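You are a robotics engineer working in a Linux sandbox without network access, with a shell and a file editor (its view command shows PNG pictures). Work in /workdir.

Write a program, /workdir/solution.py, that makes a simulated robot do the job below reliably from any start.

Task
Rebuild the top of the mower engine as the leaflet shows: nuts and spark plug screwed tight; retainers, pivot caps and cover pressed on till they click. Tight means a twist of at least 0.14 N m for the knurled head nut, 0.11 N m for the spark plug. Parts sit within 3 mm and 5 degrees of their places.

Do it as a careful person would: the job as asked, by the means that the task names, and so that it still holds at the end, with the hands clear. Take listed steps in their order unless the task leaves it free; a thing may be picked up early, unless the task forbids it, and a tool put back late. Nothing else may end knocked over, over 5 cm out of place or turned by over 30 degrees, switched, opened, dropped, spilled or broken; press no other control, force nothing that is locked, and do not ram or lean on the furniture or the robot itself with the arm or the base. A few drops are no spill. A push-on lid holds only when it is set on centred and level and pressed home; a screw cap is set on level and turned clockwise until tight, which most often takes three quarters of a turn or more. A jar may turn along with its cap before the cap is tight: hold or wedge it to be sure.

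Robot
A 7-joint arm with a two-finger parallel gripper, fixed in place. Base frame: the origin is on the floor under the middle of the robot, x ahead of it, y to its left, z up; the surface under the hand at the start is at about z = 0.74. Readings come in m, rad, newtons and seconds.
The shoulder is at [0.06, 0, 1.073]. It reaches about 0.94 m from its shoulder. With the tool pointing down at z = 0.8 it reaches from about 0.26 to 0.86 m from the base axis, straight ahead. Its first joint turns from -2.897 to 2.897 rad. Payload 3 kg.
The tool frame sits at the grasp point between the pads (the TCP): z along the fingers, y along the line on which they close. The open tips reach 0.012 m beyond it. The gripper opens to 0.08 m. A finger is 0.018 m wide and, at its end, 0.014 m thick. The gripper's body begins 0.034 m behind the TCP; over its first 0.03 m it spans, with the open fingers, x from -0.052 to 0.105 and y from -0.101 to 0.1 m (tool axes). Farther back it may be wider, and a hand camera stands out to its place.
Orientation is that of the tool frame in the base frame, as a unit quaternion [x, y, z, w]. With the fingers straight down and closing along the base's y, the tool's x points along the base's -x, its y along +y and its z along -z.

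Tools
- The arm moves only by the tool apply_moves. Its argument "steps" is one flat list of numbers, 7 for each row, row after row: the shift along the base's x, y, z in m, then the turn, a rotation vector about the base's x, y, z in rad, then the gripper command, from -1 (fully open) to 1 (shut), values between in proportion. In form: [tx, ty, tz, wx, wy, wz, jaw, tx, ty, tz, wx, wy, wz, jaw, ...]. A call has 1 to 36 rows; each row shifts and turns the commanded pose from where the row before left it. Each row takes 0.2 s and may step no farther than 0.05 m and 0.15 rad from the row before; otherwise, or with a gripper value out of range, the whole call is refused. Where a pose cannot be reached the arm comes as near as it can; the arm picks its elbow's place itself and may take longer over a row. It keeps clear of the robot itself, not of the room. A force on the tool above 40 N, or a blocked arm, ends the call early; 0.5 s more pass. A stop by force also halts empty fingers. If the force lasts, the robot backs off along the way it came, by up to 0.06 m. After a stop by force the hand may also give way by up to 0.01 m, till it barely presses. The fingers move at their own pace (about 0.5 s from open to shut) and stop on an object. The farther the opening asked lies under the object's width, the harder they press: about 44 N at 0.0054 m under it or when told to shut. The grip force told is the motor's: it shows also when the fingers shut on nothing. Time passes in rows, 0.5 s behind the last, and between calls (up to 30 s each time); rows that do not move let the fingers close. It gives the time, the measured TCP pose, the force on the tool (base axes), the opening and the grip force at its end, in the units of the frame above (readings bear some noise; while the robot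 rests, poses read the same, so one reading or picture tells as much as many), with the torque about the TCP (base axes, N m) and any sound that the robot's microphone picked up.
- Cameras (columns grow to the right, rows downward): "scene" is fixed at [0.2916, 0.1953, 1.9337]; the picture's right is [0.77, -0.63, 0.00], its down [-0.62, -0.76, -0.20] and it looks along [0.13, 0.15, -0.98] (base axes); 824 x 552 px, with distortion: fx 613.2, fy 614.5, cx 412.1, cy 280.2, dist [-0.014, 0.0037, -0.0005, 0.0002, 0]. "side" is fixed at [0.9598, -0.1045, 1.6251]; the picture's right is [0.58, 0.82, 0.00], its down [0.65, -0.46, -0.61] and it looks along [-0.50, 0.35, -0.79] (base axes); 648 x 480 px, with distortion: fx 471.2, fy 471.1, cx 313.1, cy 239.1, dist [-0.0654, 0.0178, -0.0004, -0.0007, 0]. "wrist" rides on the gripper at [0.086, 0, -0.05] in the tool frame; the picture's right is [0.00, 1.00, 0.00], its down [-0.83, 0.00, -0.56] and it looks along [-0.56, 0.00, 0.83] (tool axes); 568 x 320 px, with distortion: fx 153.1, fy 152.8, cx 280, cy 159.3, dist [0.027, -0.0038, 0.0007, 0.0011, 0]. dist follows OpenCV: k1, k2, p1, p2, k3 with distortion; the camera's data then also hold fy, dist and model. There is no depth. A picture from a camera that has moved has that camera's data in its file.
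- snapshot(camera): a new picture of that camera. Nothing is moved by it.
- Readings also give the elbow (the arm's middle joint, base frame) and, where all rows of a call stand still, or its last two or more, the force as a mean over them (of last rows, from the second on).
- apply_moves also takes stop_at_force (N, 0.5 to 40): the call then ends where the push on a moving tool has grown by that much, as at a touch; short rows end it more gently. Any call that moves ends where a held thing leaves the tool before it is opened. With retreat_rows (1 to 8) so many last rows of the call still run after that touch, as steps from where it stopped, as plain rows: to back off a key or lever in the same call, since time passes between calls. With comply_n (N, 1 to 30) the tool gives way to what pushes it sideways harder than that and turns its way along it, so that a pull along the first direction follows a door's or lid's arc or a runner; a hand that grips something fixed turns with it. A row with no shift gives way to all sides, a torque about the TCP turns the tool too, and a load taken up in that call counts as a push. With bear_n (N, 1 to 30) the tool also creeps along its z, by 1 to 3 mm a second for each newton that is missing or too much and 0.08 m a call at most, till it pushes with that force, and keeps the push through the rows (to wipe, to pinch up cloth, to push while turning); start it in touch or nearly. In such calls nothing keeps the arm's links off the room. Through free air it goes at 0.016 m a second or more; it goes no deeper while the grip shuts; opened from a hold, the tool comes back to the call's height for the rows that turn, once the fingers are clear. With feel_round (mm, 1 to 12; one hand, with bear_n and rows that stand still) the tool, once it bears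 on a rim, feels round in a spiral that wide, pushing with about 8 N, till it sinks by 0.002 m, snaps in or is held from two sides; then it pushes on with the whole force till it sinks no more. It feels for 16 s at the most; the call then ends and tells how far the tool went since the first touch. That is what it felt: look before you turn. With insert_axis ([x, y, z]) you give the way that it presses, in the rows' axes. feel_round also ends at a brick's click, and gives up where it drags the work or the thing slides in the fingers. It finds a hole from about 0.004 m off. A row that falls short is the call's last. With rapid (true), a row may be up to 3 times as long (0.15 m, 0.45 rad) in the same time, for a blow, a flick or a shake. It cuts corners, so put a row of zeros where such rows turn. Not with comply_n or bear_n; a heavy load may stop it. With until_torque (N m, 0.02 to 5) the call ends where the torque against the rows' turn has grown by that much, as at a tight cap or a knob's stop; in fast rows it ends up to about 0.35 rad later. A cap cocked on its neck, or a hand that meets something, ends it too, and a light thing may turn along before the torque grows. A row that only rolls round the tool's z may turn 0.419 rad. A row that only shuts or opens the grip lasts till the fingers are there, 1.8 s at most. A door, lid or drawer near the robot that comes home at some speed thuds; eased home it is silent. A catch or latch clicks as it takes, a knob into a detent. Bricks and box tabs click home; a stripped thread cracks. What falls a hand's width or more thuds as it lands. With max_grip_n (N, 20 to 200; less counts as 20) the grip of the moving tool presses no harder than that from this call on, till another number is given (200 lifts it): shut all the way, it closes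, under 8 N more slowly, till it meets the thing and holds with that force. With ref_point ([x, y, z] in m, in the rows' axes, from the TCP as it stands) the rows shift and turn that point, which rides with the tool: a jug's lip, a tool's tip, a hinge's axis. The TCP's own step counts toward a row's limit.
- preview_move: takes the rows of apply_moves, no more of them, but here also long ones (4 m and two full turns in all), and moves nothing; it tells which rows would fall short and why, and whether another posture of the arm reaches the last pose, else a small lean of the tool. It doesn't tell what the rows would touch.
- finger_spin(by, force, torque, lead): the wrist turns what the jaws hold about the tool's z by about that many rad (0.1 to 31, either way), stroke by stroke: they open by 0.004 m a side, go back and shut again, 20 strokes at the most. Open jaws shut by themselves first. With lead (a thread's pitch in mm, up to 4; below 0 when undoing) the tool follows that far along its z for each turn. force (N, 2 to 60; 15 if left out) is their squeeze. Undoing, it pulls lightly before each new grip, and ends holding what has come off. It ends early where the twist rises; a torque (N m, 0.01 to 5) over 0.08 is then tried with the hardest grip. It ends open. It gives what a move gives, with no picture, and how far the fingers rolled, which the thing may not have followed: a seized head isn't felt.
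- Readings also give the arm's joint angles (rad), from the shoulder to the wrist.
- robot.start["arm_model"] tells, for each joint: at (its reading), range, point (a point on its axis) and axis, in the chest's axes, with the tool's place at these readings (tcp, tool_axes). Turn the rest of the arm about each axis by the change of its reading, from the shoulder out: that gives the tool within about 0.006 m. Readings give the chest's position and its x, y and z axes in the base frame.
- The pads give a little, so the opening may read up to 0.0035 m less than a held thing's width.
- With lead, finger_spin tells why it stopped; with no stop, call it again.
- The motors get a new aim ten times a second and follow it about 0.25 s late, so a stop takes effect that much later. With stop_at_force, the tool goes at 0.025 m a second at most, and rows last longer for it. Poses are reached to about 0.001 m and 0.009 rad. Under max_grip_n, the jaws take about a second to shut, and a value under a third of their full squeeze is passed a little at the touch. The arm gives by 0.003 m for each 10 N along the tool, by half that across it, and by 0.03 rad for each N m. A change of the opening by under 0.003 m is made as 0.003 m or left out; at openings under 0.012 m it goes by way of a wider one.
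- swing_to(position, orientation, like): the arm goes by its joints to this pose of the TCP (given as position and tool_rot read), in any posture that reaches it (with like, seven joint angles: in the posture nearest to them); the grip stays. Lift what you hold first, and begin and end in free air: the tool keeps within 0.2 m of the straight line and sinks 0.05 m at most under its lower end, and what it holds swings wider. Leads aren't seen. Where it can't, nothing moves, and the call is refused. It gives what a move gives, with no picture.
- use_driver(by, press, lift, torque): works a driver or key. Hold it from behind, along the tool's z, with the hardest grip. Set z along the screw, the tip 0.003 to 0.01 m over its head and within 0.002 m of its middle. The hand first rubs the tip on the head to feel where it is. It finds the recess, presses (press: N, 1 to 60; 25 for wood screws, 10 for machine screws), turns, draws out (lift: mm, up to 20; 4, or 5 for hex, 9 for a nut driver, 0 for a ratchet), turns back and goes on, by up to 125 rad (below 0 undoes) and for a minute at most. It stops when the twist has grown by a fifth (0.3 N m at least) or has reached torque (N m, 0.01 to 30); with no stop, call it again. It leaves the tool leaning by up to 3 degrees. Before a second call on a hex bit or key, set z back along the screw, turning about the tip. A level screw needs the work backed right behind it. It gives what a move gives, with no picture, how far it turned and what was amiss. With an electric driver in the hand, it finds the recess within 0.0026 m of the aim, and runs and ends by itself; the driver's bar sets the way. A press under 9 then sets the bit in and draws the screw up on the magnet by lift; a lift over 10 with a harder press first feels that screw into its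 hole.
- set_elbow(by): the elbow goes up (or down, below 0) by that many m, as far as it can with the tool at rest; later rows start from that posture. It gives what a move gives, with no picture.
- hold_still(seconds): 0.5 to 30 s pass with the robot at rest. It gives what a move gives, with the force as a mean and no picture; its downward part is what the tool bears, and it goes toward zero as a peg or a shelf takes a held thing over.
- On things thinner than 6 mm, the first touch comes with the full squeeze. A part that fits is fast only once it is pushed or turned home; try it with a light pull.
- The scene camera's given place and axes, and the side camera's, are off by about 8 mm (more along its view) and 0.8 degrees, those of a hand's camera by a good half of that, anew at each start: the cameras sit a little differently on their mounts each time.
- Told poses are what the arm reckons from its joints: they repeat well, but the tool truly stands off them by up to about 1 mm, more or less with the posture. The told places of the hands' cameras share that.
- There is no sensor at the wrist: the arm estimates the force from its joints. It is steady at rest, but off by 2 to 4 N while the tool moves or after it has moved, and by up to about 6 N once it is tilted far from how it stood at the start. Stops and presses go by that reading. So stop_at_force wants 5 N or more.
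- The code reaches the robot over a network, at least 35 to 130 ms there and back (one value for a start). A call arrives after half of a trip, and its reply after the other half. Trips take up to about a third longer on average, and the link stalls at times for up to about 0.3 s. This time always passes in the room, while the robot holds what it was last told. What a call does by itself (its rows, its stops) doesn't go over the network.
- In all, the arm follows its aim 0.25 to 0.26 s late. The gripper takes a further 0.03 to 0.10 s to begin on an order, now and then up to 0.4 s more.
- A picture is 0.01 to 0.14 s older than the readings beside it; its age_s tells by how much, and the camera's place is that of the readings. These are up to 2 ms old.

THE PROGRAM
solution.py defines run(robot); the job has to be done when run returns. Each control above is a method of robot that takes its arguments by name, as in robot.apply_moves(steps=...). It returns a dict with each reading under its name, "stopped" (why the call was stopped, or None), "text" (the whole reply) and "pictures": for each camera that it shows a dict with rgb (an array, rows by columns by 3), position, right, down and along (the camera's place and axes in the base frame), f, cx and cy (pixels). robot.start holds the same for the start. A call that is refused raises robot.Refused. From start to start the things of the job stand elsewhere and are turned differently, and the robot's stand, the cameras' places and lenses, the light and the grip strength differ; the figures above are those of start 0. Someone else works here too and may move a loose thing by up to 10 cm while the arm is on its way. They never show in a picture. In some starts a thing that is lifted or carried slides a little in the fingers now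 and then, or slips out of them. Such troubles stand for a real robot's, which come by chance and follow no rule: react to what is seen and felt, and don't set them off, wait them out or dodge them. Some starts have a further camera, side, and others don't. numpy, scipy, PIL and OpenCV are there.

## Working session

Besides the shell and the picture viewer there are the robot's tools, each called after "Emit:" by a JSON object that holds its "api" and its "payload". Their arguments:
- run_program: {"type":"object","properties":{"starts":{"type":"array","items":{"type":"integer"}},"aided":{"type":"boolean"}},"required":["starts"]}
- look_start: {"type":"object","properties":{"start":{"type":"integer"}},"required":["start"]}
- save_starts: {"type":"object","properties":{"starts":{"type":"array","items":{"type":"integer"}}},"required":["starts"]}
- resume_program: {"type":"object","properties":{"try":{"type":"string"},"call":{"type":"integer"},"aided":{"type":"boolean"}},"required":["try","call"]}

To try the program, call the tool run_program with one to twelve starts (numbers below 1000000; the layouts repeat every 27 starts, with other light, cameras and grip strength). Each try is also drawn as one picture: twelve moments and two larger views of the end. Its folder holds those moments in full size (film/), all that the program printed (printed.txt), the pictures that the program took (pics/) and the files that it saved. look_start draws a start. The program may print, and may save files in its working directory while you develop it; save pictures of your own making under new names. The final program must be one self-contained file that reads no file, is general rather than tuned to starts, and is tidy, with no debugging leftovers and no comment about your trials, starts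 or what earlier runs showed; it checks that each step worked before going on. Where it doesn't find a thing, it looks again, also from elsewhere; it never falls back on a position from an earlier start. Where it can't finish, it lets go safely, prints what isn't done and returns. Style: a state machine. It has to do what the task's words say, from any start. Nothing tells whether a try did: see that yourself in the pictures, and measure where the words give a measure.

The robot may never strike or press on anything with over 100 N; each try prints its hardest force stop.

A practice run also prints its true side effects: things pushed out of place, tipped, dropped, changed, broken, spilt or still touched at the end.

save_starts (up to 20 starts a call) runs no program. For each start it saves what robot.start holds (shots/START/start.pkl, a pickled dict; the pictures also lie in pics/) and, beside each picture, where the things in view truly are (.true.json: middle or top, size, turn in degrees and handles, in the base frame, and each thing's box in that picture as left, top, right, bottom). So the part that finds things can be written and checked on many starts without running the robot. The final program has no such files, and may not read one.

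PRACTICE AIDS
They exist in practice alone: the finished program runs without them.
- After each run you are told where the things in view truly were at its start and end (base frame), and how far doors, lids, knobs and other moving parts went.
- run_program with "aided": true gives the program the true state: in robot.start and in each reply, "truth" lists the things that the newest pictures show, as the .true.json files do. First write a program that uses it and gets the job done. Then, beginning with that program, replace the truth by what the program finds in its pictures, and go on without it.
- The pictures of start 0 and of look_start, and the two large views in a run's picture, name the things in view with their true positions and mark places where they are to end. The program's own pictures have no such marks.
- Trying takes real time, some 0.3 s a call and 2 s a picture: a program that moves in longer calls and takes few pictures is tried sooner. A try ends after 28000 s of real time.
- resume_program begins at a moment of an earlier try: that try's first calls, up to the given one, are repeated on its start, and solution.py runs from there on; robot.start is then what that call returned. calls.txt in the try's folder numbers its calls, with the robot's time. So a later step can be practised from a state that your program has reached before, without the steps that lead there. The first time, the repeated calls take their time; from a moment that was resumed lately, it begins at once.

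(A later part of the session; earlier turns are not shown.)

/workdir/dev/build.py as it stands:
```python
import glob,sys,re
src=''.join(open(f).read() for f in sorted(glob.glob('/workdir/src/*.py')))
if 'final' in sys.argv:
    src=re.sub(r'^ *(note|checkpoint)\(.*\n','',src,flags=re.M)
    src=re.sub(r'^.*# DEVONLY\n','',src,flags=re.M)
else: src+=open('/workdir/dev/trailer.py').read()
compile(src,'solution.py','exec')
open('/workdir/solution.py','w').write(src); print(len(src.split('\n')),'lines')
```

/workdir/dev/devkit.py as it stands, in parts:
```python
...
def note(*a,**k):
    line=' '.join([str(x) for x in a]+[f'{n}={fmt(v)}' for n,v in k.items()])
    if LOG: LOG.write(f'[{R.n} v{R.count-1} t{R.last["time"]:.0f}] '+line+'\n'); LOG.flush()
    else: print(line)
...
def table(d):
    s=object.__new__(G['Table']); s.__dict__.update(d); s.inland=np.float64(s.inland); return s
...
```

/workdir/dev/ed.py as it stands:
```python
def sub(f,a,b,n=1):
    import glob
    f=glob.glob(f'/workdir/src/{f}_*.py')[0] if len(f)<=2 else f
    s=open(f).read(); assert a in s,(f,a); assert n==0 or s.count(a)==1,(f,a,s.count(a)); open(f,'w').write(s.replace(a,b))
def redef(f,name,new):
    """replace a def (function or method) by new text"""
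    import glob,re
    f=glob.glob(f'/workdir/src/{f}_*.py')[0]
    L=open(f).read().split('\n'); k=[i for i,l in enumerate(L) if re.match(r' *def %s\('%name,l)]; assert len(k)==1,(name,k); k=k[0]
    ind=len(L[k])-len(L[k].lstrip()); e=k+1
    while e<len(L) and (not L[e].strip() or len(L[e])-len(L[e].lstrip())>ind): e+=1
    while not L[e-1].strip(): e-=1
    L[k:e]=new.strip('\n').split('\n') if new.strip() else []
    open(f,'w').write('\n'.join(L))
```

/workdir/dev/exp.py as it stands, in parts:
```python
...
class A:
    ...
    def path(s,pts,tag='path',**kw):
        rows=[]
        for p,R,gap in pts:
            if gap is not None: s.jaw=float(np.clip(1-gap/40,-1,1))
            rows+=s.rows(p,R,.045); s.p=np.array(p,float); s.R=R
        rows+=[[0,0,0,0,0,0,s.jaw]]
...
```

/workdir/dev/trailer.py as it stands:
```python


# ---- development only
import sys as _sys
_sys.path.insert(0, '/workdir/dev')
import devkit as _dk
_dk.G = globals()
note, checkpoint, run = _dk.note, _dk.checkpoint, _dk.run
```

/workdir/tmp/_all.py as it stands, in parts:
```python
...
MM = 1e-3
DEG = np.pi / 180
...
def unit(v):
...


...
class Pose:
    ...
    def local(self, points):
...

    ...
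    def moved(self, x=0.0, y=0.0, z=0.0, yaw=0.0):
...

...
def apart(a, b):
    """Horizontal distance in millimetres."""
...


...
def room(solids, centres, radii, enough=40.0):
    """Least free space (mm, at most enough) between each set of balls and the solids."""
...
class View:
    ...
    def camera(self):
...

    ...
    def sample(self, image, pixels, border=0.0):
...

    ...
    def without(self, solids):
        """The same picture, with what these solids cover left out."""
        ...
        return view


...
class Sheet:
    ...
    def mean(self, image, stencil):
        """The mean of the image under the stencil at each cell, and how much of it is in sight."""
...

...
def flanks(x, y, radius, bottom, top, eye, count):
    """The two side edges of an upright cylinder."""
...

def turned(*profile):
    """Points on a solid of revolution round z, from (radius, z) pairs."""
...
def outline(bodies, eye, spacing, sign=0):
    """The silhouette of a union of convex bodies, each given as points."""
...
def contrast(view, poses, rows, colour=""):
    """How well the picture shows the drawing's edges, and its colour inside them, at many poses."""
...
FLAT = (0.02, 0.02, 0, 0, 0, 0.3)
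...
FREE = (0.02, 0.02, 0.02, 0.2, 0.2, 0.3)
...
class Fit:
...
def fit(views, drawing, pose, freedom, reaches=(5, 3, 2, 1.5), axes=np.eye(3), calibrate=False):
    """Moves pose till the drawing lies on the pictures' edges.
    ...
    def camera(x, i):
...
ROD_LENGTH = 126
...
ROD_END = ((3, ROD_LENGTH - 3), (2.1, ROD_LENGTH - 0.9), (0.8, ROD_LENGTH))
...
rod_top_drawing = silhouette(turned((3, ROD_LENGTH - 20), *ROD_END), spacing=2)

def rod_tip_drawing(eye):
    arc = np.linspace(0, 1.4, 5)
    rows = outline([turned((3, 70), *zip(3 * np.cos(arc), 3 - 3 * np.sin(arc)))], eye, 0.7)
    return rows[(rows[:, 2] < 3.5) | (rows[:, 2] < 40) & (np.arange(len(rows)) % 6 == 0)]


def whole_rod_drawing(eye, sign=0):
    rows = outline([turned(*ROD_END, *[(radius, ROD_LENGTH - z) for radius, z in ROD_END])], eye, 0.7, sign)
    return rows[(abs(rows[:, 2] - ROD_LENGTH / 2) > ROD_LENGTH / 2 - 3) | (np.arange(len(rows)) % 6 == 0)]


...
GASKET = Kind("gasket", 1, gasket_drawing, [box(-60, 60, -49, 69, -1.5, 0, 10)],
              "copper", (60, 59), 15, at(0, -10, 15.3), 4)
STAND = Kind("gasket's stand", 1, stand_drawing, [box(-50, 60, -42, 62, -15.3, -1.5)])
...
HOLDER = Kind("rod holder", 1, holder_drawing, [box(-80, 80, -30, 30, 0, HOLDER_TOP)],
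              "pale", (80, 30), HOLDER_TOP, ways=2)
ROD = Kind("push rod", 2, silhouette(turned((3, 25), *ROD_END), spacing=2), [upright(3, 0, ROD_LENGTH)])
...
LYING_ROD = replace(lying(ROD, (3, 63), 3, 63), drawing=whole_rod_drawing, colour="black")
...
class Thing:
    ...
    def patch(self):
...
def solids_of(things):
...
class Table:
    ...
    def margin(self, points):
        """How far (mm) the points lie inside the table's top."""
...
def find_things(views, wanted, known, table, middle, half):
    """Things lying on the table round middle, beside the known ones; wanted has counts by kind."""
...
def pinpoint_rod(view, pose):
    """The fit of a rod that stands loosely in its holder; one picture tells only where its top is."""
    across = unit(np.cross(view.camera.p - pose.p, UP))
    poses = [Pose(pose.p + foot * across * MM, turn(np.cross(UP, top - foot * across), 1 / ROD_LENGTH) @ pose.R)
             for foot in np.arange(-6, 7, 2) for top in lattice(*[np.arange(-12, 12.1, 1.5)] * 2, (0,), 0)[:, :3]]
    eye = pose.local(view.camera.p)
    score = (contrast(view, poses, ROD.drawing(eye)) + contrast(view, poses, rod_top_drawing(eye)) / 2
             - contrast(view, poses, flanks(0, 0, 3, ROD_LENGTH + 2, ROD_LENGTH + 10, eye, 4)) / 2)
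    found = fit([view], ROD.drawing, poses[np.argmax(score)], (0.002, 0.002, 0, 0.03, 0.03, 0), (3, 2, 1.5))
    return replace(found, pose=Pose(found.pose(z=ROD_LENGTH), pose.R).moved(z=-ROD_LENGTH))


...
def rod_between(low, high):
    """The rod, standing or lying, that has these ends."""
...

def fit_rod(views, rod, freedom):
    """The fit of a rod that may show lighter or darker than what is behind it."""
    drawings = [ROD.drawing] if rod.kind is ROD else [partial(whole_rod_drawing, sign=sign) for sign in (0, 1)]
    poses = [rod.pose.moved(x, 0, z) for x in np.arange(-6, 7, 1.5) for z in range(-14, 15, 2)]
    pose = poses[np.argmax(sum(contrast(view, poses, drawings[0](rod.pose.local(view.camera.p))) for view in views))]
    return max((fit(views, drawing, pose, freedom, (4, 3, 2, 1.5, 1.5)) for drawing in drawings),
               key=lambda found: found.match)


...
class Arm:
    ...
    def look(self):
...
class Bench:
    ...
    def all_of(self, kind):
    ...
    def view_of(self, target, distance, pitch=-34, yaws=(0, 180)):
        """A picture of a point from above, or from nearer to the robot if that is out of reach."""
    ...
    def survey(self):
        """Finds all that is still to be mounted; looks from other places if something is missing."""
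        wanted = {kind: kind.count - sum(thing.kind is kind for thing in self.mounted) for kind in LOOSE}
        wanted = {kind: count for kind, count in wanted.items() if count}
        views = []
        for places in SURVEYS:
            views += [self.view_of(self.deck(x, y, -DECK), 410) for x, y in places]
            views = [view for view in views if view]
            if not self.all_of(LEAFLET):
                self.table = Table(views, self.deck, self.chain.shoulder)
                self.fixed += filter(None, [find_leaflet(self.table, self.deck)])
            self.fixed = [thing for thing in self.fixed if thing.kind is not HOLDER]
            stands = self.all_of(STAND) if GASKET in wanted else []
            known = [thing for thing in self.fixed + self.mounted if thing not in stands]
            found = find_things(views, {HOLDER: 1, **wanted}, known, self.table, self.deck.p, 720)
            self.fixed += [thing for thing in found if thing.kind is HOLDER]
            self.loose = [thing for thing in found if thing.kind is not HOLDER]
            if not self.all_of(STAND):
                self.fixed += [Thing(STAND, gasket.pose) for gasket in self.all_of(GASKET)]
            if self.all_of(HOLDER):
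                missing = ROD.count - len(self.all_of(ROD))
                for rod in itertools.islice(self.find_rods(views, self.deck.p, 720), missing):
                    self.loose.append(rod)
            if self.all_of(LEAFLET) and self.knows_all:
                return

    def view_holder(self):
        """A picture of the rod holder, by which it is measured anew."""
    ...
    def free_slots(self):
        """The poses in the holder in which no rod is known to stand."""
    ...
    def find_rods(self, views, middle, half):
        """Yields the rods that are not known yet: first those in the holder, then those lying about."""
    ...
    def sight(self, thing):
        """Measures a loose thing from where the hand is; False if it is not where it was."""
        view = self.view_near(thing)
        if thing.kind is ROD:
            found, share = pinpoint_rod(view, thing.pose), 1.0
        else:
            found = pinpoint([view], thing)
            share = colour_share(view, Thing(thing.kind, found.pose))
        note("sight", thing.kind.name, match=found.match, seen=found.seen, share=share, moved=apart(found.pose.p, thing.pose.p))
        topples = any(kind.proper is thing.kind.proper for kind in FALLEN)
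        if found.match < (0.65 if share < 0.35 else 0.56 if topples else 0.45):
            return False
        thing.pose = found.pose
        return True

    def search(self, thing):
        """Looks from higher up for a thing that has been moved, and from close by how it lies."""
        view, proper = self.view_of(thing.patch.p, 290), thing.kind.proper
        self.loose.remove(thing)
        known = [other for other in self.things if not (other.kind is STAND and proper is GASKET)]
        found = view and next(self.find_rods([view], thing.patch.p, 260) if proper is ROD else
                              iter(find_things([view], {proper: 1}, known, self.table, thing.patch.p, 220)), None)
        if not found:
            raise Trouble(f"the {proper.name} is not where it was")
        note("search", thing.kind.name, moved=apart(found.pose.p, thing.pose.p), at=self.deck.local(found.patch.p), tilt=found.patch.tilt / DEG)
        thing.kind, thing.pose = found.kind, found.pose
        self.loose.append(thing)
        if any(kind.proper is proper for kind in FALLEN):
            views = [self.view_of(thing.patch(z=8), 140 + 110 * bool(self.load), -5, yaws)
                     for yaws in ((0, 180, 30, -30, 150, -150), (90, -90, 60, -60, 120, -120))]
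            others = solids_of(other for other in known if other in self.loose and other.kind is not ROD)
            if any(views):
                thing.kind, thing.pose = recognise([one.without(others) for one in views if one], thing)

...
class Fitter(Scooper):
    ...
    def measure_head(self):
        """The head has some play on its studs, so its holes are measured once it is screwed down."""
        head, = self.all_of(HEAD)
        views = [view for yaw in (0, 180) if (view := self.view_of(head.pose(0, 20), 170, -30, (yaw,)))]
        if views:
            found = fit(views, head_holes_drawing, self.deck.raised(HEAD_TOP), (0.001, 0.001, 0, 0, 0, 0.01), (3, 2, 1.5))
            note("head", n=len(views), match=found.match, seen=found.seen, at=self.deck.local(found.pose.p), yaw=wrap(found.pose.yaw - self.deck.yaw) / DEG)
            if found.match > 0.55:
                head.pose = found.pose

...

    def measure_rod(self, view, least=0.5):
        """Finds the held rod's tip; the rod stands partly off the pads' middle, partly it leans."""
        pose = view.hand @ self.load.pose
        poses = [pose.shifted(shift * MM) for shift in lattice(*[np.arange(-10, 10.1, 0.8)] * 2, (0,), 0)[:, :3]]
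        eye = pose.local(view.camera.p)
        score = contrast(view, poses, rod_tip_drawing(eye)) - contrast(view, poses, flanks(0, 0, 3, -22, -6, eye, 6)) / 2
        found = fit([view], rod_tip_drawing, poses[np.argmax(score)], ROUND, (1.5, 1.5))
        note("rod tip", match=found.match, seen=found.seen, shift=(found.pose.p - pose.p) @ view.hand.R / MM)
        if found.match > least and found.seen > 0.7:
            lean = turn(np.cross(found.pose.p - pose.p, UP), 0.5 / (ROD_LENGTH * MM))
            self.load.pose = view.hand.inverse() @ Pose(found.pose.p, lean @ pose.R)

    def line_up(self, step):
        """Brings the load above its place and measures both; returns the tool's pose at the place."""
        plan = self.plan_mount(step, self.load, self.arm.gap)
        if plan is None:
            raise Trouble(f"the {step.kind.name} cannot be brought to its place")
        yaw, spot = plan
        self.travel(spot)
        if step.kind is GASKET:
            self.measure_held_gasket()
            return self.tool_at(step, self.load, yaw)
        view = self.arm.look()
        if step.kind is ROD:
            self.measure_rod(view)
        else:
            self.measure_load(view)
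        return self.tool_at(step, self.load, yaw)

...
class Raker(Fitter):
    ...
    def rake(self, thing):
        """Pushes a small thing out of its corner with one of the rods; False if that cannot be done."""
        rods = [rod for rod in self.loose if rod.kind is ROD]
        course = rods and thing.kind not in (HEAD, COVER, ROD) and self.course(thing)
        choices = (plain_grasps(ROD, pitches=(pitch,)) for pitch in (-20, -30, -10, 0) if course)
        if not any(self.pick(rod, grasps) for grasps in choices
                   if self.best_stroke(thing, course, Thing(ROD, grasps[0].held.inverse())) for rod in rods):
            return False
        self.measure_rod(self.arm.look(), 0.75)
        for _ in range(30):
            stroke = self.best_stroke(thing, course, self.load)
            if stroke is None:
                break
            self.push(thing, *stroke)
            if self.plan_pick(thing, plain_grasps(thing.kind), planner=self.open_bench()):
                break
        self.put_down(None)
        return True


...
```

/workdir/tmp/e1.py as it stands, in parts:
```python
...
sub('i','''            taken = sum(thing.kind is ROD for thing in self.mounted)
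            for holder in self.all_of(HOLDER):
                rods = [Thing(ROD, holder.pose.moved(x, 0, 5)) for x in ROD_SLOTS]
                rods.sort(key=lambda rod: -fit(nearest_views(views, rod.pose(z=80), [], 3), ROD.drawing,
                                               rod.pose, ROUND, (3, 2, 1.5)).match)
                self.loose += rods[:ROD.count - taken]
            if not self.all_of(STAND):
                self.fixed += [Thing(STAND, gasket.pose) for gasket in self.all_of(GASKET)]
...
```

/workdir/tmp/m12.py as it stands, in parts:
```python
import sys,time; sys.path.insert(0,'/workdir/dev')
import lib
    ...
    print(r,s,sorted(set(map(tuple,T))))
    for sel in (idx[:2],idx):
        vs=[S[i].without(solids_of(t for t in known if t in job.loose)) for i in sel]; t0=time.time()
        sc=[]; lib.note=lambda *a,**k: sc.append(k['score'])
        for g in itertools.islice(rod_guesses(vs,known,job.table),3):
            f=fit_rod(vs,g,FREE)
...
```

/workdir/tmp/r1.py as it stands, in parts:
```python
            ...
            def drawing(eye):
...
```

```bash
cd /workdir; cat > tmp/e10.py <<'EOF'
import sys,re; sys.path.insert(0,'/workdir/dev')
from ed import *
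redef('f','rod_guesses','''def thin_lines(view):
    """How much each pixel looks like a thin line of steel, and the rays to the ends of such lines."""
    steel = cv2.GaussianBlur(view.tint @ np.float32([0, 1, -0.6]), (0, 0), 0.7)
    ridge = np.minimum(cv2.morphologyEx(steel, cv2.MORPH_TOPHAT, np.ones((9, 9))) / 0.3, 1) * view.open
    lines = cv2.HoughLinesP(np.uint8(ridge > 0.5), 1, DEG, 18, minLineLength=18, maxLineGap=3)
    return ridge, np.zeros((0, 2, 3)) if lines is None else view.rays(lines).reshape(-1, 2, 3)


def rod_guesses(views, known, table):
    """Yields further rods, the likeliest first, that would account for thin lines in several pictures."""
    views = [view.without(solids_of(thing for thing in known if thing.kind is not HOLDER)) for view in views]
    lines, ends = {view: thin_lines(view) for view in views}, np.zeros((0, 2, 3))
    for a, b in itertools.permutations(views, 2):
        rays, planes = lines[a][1], np.cross(lines[b][1][:, 0], lines[b][1][:, 1])
        depths = planes @ (b.camera.p - a.camera.p) / (rays @ planes.T + 1e-12)
        pairs = (a.camera.p + rays[:, None] * np.moveaxis(depths, 2, 1)[..., None]).reshape(-1, 2, 3)
        pairs = pairs[(abs(np.linalg.norm(pairs[:, 1] - pairs[:, 0], axis=1) / MM - 100) < 38)
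                      & (abs((pairs[..., 2] - table.top) / MM - 75) < 82).all(1)]
        ends = np.vstack([ends, pairs, pairs[:, ::-1]])[:30000]
    if not len(ends):
        return
    points = ends[:, :1] + unit(ends[:, 1:] - ends[:, :1]) * np.linspace(0, ROD_LENGTH, 21)[:, None] * MM
    pixels = {view: view.pixels(points) for view in views}
    score = (sum(view.sample(lines[view][0], pixels[view]).mean(1) for view in views)
             / (sum(view.sample(view.open, pixels[view]).mean(1) for view in views) + 1))
    rods = solids_of(thing for thing in known if thing.kind.proper is ROD)
    score *= np.maximum(*(room(rods, points[:, [k]], np.zeros(1)) for k in (5, 15))) > 8
    score *= table.margin(points[:, 10]) > 0
    while score.max() > 0.38:
        best = points[score.argmax()]
        note("rod guess", score=score.max())
        yield rod_between(*sorted(best[[0, -1]], key=lambda end: end[2]))
        score[np.linalg.norm(points[:, 10] - best[10], axis=1) < 60 * MM] = 0
''')
redef('f','fit_rod','''def fit_rod(views, rod, freedom):
    """The fit of a rod, which may show lighter or darker than what is behind it."""
    drawings = [partial(whole_rod_drawing, sign=sign, hidden=25 * (rod.kind is ROD)) for sign in (0, 1)]
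    poses = [rod.pose.moved(x, 0, z) for x in np.arange(-6, 7, 1.5) for z in np.arange(-21, 22, 1.5)]
    score = sum(contrast(view, poses, drawings[0](rod.pose.local(view.camera.p))) for view in views)
    return max((fit(views, drawing, poses[np.argmax(score)], freedom, (4, 3, 2, 1.5, 1.5)) for drawing in drawings),
               key=lambda found: found.match)
''')
redef('e','whole_rod_drawing','''def whole_rod_drawing(eye, sign=0, hidden=0):
    """With more weight on the ends; hidden is the length that is left out at the foot."""
    rows = outline([turned(*ROD_END, *[(radius, ROD_LENGTH - z) for radius, z in ROD_END])], eye, 0.7, sign)
    ends = abs(rows[:, 2] - ROD_LENGTH / 2) > ROD_LENGTH / 2 - 3
    return rows[(ends | (np.arange(len(rows)) % 6 == 0)) & (rows[:, 2] > hidden - 1)]
''')
redef('i','find_rods','''    def find_rods(self, places):
        """Yields the rods that are not known yet: those upright in the holder, then any near the places."""
        view = self.view_holder()
        for slot in self.free_slots():
            found = pinpoint_rod(view, slot)
            note("slot", match=found.match, seen=found.seen, lean=slot.local(found.pose.p))
            if found.match > 0.7:
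                yield Thing(ROD, found.pose)
        for place in places:
            yield from filter(None, [self.rod_near(place)])

    def rod_near(self, place):
        """A rod that lies or leans near a place, as seen from three sides, or None."""
        for _ in range(2):
            views = [self.view_of(np.r_[place[:2], self.level + 30 * MM], 240, -10, side + np.array([0, 25, -25]))
                     for side in (-110, 0, 110)]
            views = [view for view in views if view]
            rod = next(rod_guesses(views, self.things, self.table), None)
            if rod is None:
                return None
            was, place = place, rod.pose(z=ROD_LENGTH / 2)
            if apart(was, place) < 60:
                break
        found = fit_rod([view.without(solids_of(self.loose)) for view in views], rod, FREE)
        note("rod near", match=found.match, seen=found.seen, at=self.deck.local(found.pose(z=63)), tilt=found.pose.tilt / DEG)
        return rod_between(found.pose.p, found.pose(z=ROD_LENGTH)) if found.match > 0.5 else None
''')
sub('i','''            if self.all_of(HOLDER):
                missing = ROD.count - len(self.all_of(ROD))
                for rod in itertools.islice(self.find_rods(views, self.deck.p, 720), missing):
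                    self.loose.append(rod)
''','''            for holder in self.all_of(HOLDER):
                guesses = (rod.pose(z=ROD_LENGTH / 2) for rod in rod_guesses(views, self.things, self.table))
                places = itertools.chain([holder.pose.p], itertools.islice(guesses, 4))
                for rod in itertools.islice(self.find_rods(places), ROD.count - len(self.all_of(ROD))):
                    self.loose.append(rod)
''')
sub('i','''            found, share = pinpoint_rod(view, thing.pose), 1.0
''','''            found, share = pinpoint_rod(view, thing.pose), 1.0
        elif thing.kind is LYING_ROD:
            found, share = fit_rod([view], thing, FLAT), 1.0
''')
sub('i','''        view, proper = self.view_of(thing.patch.p, 290), thing.kind.proper
        self.loose.remove(thing)
        known = [other for other in self.things if not (other.kind is STAND and proper is GASKET)]
        found = view and next(self.find_rods([view], thing.patch.p, 260) if proper is ROD else
                              iter(find_things([view], {proper: 1}, known, self.table, thing.patch.p, 220)), None)
''','''        proper, place = thing.kind.proper, thing.patch.p
        view = proper is not ROD and self.view_of(place, 290)
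        self.loose.remove(thing)
        known = [other for other in self.things if not (other.kind is STAND and proper is GASKET)]
        found = next(self.find_rods([place]) if proper is ROD else
                     iter(find_things([view], {proper: 1}, known, self.table, place, 220) if view else ()), None)
''')
sub('j','''            self.measure_rod(view)
''','''            self.measure_rod(view, 0.9 if step.frame else 0.5)
''')
sub('j','def measure_rod(self, view, least=0.5):','def measure_rod(self, view, least):')
sub('jr','self.measure_rod(self.arm.look(), 0.75)','self.measure_rod(self.arm.look(), 0.9)')
EOF
python tmp/e10.py; sed -i 's/vs=\[S\[i\].without(solids_of(t for t in known if t in job.loose)) for i in sel\]/vs=[S[i] for i in sel]/; s/for sel in (idx\[:2\],idx):/for sel in (idx,):/' tmp/m12.py; python tmp/m12.py; grep -n "slot" runs/05[89]*/notes.txt | grep -oE "match=[0-9.]+" | sort | uniq -c | tr '\n' ' '
```

```text
058 0 [(278.0, 140.0, -133.0), (346.0, 128.0, -92.0)]
    4 0.71 lie [ 281.  141. -132.] ->0.82 seen 1.00 [ 278.9  139.7 -132.3] tilt 90 t 0.4
058 0 [(278.0, 139.0, -133.0), (302.0, -49.0, -157.0)]
    4 0.74 lie [ 302.  -48. -160.] ->0.87 seen 0.82 [ 302.4  -48.1 -156.2] tilt 90 t 0.4
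    4 0.41 lie [ 305.   15. -158.] ->0.37 seen 0.96 [ 303.9   -1.4 -157. ] tilt 91 t 0.5
058 3 [(250.0, 61.0, -92.0), (283.0, -17.0, -144.0)]
    4 0.73 lie [ 280.  -18. -145.] ->0.75 seen 1.00 [ 282.   -17.  -144.2] tilt 78 t 0.4
058 10 [(261.0, 59.0, -92.0), (272.0, 52.0, -133.0)]
    4 0.68 lie [ 273.   53. -132.] ->0.83 seen 1.00 [ 273.3   51.5 -132.9] tilt 90 t 0.4
    4 0.39 lie [ 269.   -8. -132.] ->0.45 seen 1.00 [ 270.8   21.1 -133.8] tilt 89 t 0.5
058 14 [(324.0, 15.0, -133.0), (382.0, 18.0, -92.0)]
    4 0.62 lie [ 326.   14. -135.] ->0.71 seen 1.00 [ 324.1   14.8 -132.7] tilt 90 t 0.4
    4 0.48 stand [381.  19. -90.] ->0.86 seen 0.91 [ 382.2   19.1 -100.7] tilt 5 t 0.5
    4 0.39 stand [327. -15. -74.] ->0.27 seen 0.82 [334.8  -6.5 -99.2] tilt 25 t 0.5
058 14 [(329.0, 14.0, -133.0), (365.0, 123.0, -157.0)]
    4 0.77 lie [ 365.  124. -161.] ->0.71 seen 1.00 [ 365.3  124.7 -161.2] tilt 93 t 0.4
    4 0.62 lie [ 330.   14. -136.] ->0.84 seen 0.92 [ 329.5   13.9 -133.3] tilt 90 t 0.5
    4 0.39 lie [340.  51. -67.] ->0.24 seen 0.80 [352.3  49.6 -79.7] tilt 47 t 0.6
058 19 [(281.0, 179.0, -92.0), (285.0, 43.0, -157.0)]
    4 0.76 lie [ 285.   43. -158.] ->0.84 seen 0.90 [ 285.2   42.8 -156.6] tilt 90 t 0.4
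    4 0.54 stand [280. 178. -73.] ->1.00 seen 0.82 [281.1 178.8 -91.5] tilt 5 t 0.5
    4 0.39 lie [ 105. -190. -122.] ->0.57 seen 0.22 [  96.4 -184.3 -124.6] tilt 73 t 0.5
059 0 [(278.0, 141.0, -82.0), (342.0, 131.0, -92.0)]
    4 0.52 stand [276. 143. -75.] ->0.87 seen 0.55 [279.  141.6 -85. ] tilt 13 t 0.4
059 0 [(258.0, -32.0, -157.0), (276.0, 141.0, -82.0)]
    4 0.74 lie [ 256.  -33. -156.] ->0.62 seen 0.81 [ 256.3  -31.  -159.7] tilt 89 t 0.4
    4 0.64 stand [276. 138. -77.] ->0.88 seen 0.70 [279.1 140.7 -94.6] tilt 13 t 0.5
    4 0.47 lie [ 268.  189. -110.] ->0.43 seen 0.80 [ 271.   174.1 -100.3] tilt 70 t 0.5
059 10 [(250.0, 47.0, -84.0), (319.0, 63.0, -91.0)]
    4 0.59 stand [250.  45. -82.] ->0.82 seen 0.88 [254.6  49.5 -97.8] tilt 24 t 0.4
059 14 [(319.0, 21.0, -92.0), (427.0, -2.0, -141.0)]
    4 0.64 lie [ 426.   -2. -144.] ->0.67 seen 1.00 [ 427.    -1.6 -140.5] tilt 74 t 0.4
    4 0.40 lie [ 484.   -5. -160.] ->0.42 seen 1.00 [ 461.9   -5.3 -148.3] tilt 79 t 0.5
059 5 [(371.0, 23.0, -92.0), (374.0, 10.0, -133.0)]
    4 0.68 lie [ 372.   12. -135.] ->0.58 seen 1.00 [ 370.5   12.8 -136.3] tilt 88 t 0.4
059 5 [(323.0, -136.0, -157.0), (379.0, 8.0, -133.0)]
    4 0.76 lie [ 323. -135. -160.] ->0.73 seen 0.97 [ 323.2 -135.8 -157.2] tilt 90 t 0.4
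    4 0.65 lie [ 375.    9. -135.] ->0.56 seen 1.00 [ 375.1    9.5 -137.2] tilt 91 t 0.5
    4 0.48 lie [ 200. -181.  -84.] ->0.44 seen 0.26 [ 215.2 -155.3  -47.5] tilt 53 t 0.6
      1 match=0.18       3 match=0.20       1 match=0.22       1 match=0.23       2 match=0.24       1 match=0.25       2 match=0.26       2 match=0.28       1 match=0.29       2 match=0.30       1 match=0.31       1 match=0.33       1 match=0.34       1 match=0.39       1 match=0.41       1 match=0.46       1 match=0.84       2 match=0.88       2 match=0.94       1 match=0.95       1 match=0.96       2 match=0.97       9 match=0.98       1 match=0.99      28 match=1.00 
```

```bash
cd /workdir; cat tmp/m3.py; cat dev/hard.py; sed -n 1,20p runs/058_start12/notes.txt | cut -c1-200; grep -c pushed runs/058_start12/notes.txt;  grep pushed runs/058_start12/notes.txt | cut -c1-200
```

```text
import sys; sys.path.insert(0,'/workdir/dev'); sys.path.insert(0,'/workdir/tmp')
from m1 import *
class Tb:
    def margin(self,p): return np.full(np.shape(p)[:-1],99.)
cases=[(11,'rocker',None,None),(12,'spark plug',None,None)]+[b[:4] for h in (0,1) for b in pickle.load(open(f'/workdir/tmp/bad{h}.pkl','rb'))]
dice=np.random.default_rng(0)
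for k in map(int,sys.argv[1:]):
    L,n,p,R=cases[k]
    job=setup(L); job.table=Tb()
    if p is None: t=max([t for t in job.loose if t.kind.name==n],key=lambda t:job.deck.local(t.pose.p)[1])
    else:
        t=Thing(KINDS[n],Pose(p,R)); job.loose=[o for o in job.loose if o.kind is ROD or apart(o.pose.p,p)>70]+[t]
    im=draw(job); at0=job.deck.local(t.patch.p)[:2].round()
    t0=time.time(); c=job.course(t); t1=time.time(); pl=None; res='no course'; i=0
    if c:
        res='no pick'
        for pitch,rod in itertools.product((-10,-20,-30,0),job.all_of(ROD)):
            job.chain.effort=0; G=plain_grasps(ROD,pitches=(pitch,))
            pl=job.best_stroke(t,c,Thing(ROD,G[0].held.inverse())) and job.plan_pick(rod,G)
            if pl: break
    t2=time.time(); leans=[]
    if pl:
        job.loose.remove(rod); load=Thing(ROD,pl[0].held.inverse()); res='too many'
        for i in range(30):
            job.chain.effort=0
            s=job.best_stroke(t,c,load)
            if not s: res='no stroke'; break
            leans.append(round((s[0][0].pose@load.pose).tilt/DEG)); job.arm.pose=s[0][0].pose
            t.pose=s[1].spun(dice.normal()*8*DEG,Thing(t.kind,s[1]).patch.p).shifted(np.r_[dice.normal(size=2)*.002,0])
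            a,b=[job.deck.local(t.patch(0,q)) for q in (-t.kind.half[-1],t.kind.half[-1])]
            cv2.line(im,(int(450+a[0]*.9),int(400-a[1]*.9)),(int(450+b[0]*.9),int(400-b[1]*.9)),(255,0,0),1)
            if job.plan_pick(t,plain_grasps(t.kind),planner=job.open_bench()): res='OK'; break
    print(k,L,n,at0,res,i+1,pl and pl[0].cost,leans,job.deck.local(t.patch.p)[:2].round(),'%.0f %.0f %.0f'%(t1-t0,t2-t1,time.time()-t2),flush=True)
    cv2.imwrite(f'/workdir/tmp/m{k}.png',im[...,::-1])
import sys,time; sys.path.insert(0,'/workdir/dev')
from lib import *
job=loadjob('045_start2',112)
def setup(L):
    deck,m=calib(L); T=things(L); job.level=deck(z=-DECK)[2]; job.chain.effort=0
    g=[t for t in T if t.kind is GASKET][0]
    job.deck=deck; job.fixed=[t for t in T if t.kind in (BLOCK,LEAFLET,HOLDER)]+[Thing(STAND,g.pose)]; job.loose=[t for t in T if t not in job.fixed and t is not g]; job.mounted=[]; job.load=None
    for h in job.all_of(HOLDER): job.loose+=[Thing(ROD,h.pose.moved(x,0,5)) for x in ROD_SLOTS]
    return job
if __name__=='__main__':
  for L in map(int,sys.argv[1:]):
    setup(L); deck=job.deck
    ahead=[Thing(HEAD,deck.raised(HEAD_TOP)),Thing(PLUG,deck.moved(0,PLUG_Y,HEAD_TOP-12))]
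    rods=job.all_of(ROD)
    for t in job.loose:
        if t.kind is ROD: continue
        job.chain.effort=0; t0=time.time()
        def ok(things,choice,care=6.0):
            job.chain.effort=0
            try: return int(bool(job.plan_pick(t,choice,planner=Planner(job.chain,job.level,things,care))))
            except Trouble: return 'E'
        if t.kind is not HEAD and ok(job.fixed+ahead+rods,plain_grasps(t.kind))==1: continue
        if t.kind is HEAD and ok(job.fixed+rods,plain_grasps(t.kind))==1: continue
        mk=makeshift_grasps(t.kind)
        print(L,t.kind.name,deck.local(t.patch.p)[:2].round(),'yaw %.0f'%(wrap(t.patch.yaw-deck.yaw)/DEG),'r %.2f'%job.chain.radius(t.pose.p),'az %.0f'%(wrap(job.chain.azimuth(t.pose.p)-deck.yaw)/DEG),'plain/no head',ok(job.fixed+rods,plain_grasps(t.kind)),'mk6',ok(job.fixed+rods,mk),'mk2.5',ok(job.fixed+rods,mk,2.5),'norods+head',ok(job.fixed+ahead,plain_grasps(t.kind)),ok(job.fixed+ahead,mk,2.5),'%.0fs'%(time.time()-t0),flush=True)
[26 v7 t43] calibrate match=0.88 mount=(1.68,0.36,-10.4,-0.37,-7.0,5.0) z=898.7
[31 v7 t54] deck touch above=1.47 z=900.2
[31 v7 t54] calibrate match=0.87 mount=(1.80,1.21,-11.7,0.40,-7.6,6.0) z=900.2
[60 v14 t100] slow cpu=13.7 effort=7
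[64 v15 t122] holder match=0.90 seen=1.00 moved=(1.86,-0.70,0.00)
[64 v15 t122] slot match=0.84 seen=1.00 lean=(4.2,-1.11,-0.17)
[64 v15 t122] slot match=0.96 seen=0.92 lean=(-7.5,-8.9,-0.47)
[64 v15 t122] == LOCATE gasket cpu=16.3 wall=89.3
[64 v15 t122] relocate spark plug at=(336.0,175.0,-150.0)
[68 v16 t132] search spark plug moved=1.31 at=(301.2,170.1,-160.0) tilt=0.00
[68 v16 t132] bred spark plug spare=-10.0 q4=0.00 swivel=0.80 n=0
[68 v16 t132] bred spark plug spare=-10.0 q4=0.00 swivel=0.80 n=0
[68 v16 t132] bred spark plug spare=-10.0 q4=0.00 swivel=0.45 n=0
[68 v16 t132] bred spark plug spare=-10.0 q4=0.00 swivel=0.45 n=0
[68 v16 t132] course goal=(230.8,1.42,-160.0) effort=95.2
[68 v16 t132] slow cpu=8.3 effort=91
[69 v16 t143] drift planned=(-0.39,0.95,-0.00,1.03,-0.16,1.06,-2.2) got=(-0.24,0.96,-0.26,1.04,0.08,1.05,-2.3)
[70 v17 t143] sight push rod match=0.98 seen=1.00 share=1.00 moved=1.68
[78 v17 t154] grip push rod gap=4.8 force=30.9 miss=(0.26,0.00,-0.13) cost=20.0
[84 v18 t166] rod tip match=0.48 shift=(-3.6,-10.4,-2.3)
9
[94 v19 t182] pushed stopped=0 lean=15.1 way=(-0.98,-0.17,0.00) match=0.74 seen=0.98 at=(279.8,169.4) moved=(-21.3,-0.70,0.00) turned=-5.1 want=0.00
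[104 v21 t198] pushed stopped=0 lean=9.4 way=(-1.00,-0.09,0.00) match=0.69 seen=0.91 at=(263.1,169.6) moved=(-16.8,0.18,0.00) turned=-3.6 want=0.00
[114 v23 t215] pushed stopped=0 lean=9.7 way=(-1.00,-0.02,0.00) match=0.63 seen=0.92 at=(245.8,171.5) moved=(-17.3,1.91,0.00) turned=-4.9 want=0.00
[122 v25 t229] pushed stopped=0 lean=5.0 way=(-0.92,0.40,0.00) match=0.54 seen=0.95 at=(229.9,173.0) moved=(-15.9,1.48,0.00) turned=8.6 want=8.7
[132 v28 t246] pushed stopped=0 lean=4.7 way=(-0.30,-0.95,0.00) match=0.82 seen=0.63 at=(230.2,148.7) moved=(1.49,-24.6,0.00) turned=24.6 want=6.8
[140 v30 t261] pushed stopped=0 lean=1.46 way=(0.68,0.73,0.00) match=0.64 seen=1.00 at=(238.0,156.6) moved=(7.8,8.0,0.00) turned=-13.3 want=-8.7
[152 v32 t283] pushed stopped=0 lean=4.9 way=(-0.97,-0.24,0.00) match=0.74 seen=0.82 at=(225.8,154.7) moved=(-12.2,-1.95,0.00) turned=-5.4 want=0.00
[161 v34 t299] pushed stopped=0 lean=3.7 way=(-0.99,-0.14,0.00) match=0.66 seen=0.84 at=(214.9,152.3) moved=(-10.9,-2.4,0.00) turned=2.2 want=0.00
[171 v36 t316] pushed stopped=0 lean=0.52 way=(-0.99,0.17,0.00) match=0.55 seen=0.86 at=(210.1,149.4) moved=(-4.8,-2.9,0.00) turned=4.6 want=8.7
```

```bash
cd /workdir; cat > tmp/e11.py <<'EOF'
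import sys,re; sys.path.insert(0,'/workdir/dev')
from ed import *
sub('f','''    score = sum(contrast(view, poses, drawings[0](rod.pose.local(view.camera.p))) for view in views)
''','''    eyes = {view: rod.pose.local(view.camera.p) for view in views}
    score = sum(contrast(view, poses, drawings[0](eye)) - contrast(view, poses, past_rod_drawing(eye)) / 2
                for view, eye in eyes.items())
''')
sub('f','''    score = (contrast(view, poses, ROD.drawing(eye)) + contrast(view, poses, rod_top_drawing(eye)) / 2
             - contrast(view, poses, flanks(0, 0, 3, ROD_LENGTH + 2, ROD_LENGTH + 10, eye, 4)) / 2)''','''    score = contrast(view, poses, ROD.drawing(eye)) + (contrast(view, poses, rod_top_drawing(eye))
                                                       - contrast(view, poses, past_rod_drawing(eye))) / 2''')
sub('e','''def rod_tip_drawing(eye):''','''def past_rod_drawing(eye):
    """Edges that would show if the rod went on beyond its top."""
    return flanks(0, 0, 3, ROD_LENGTH + 2, ROD_LENGTH + 10, eye, 4)


def rod_tip_drawing(eye):''')
sub('f','while score.max() > 0.38:','while score.max() > 0.42:')
sub('jr','''        if found.match > 0.55:
            thing.pose = found.pose''','''        if found.match > 0.55 and found.seen > 0.5:
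            thing.pose = found.pose''')
EOF
python tmp/e11.py; python tmp/m12.py | grep -E "^0|stand"; python dev/build.py
```

```text
058 0 [(278.0, 140.0, -133.0), (346.0, 128.0, -92.0)]
058 0 [(278.0, 139.0, -133.0), (302.0, -49.0, -157.0)]
058 3 [(250.0, 61.0, -92.0), (283.0, -17.0, -144.0)]
058 10 [(261.0, 59.0, -92.0), (272.0, 52.0, -133.0)]
058 14 [(324.0, 15.0, -133.0), (382.0, 18.0, -92.0)]
    4 0.48 stand [381.  19. -90.] ->0.87 seen 0.82 [382.5  19.3 -93. ] tilt 5 t 0.5
058 14 [(329.0, 14.0, -133.0), (365.0, 123.0, -157.0)]
058 19 [(281.0, 179.0, -92.0), (285.0, 43.0, -157.0)]
    4 0.54 stand [280. 178. -73.] ->1.00 seen 0.82 [281.1 179.  -91.5] tilt 5 t 0.6
059 0 [(278.0, 141.0, -82.0), (342.0, 131.0, -92.0)]
    4 0.52 stand [276. 143. -75.] ->0.76 seen 0.51 [274.7 141.7 -66.4] tilt 13 t 0.4
059 0 [(258.0, -32.0, -157.0), (276.0, 141.0, -82.0)]
    4 0.64 stand [276. 138. -77.] ->1.00 seen 0.64 [276.2 140.8 -82.2] tilt 13 t 0.6
059 10 [(250.0, 47.0, -84.0), (319.0, 63.0, -91.0)]
    4 0.59 stand [250.  45. -82.] ->0.83 seen 0.78 [247.8  42.4 -75.5] tilt 24 t 0.4
059 14 [(319.0, 21.0, -92.0), (427.0, -2.0, -141.0)]
059 5 [(371.0, 23.0, -92.0), (374.0, 10.0, -133.0)]
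059 5 [(323.0, -136.0, -157.0), (379.0, 8.0, -133.0)]
2849 lines
```

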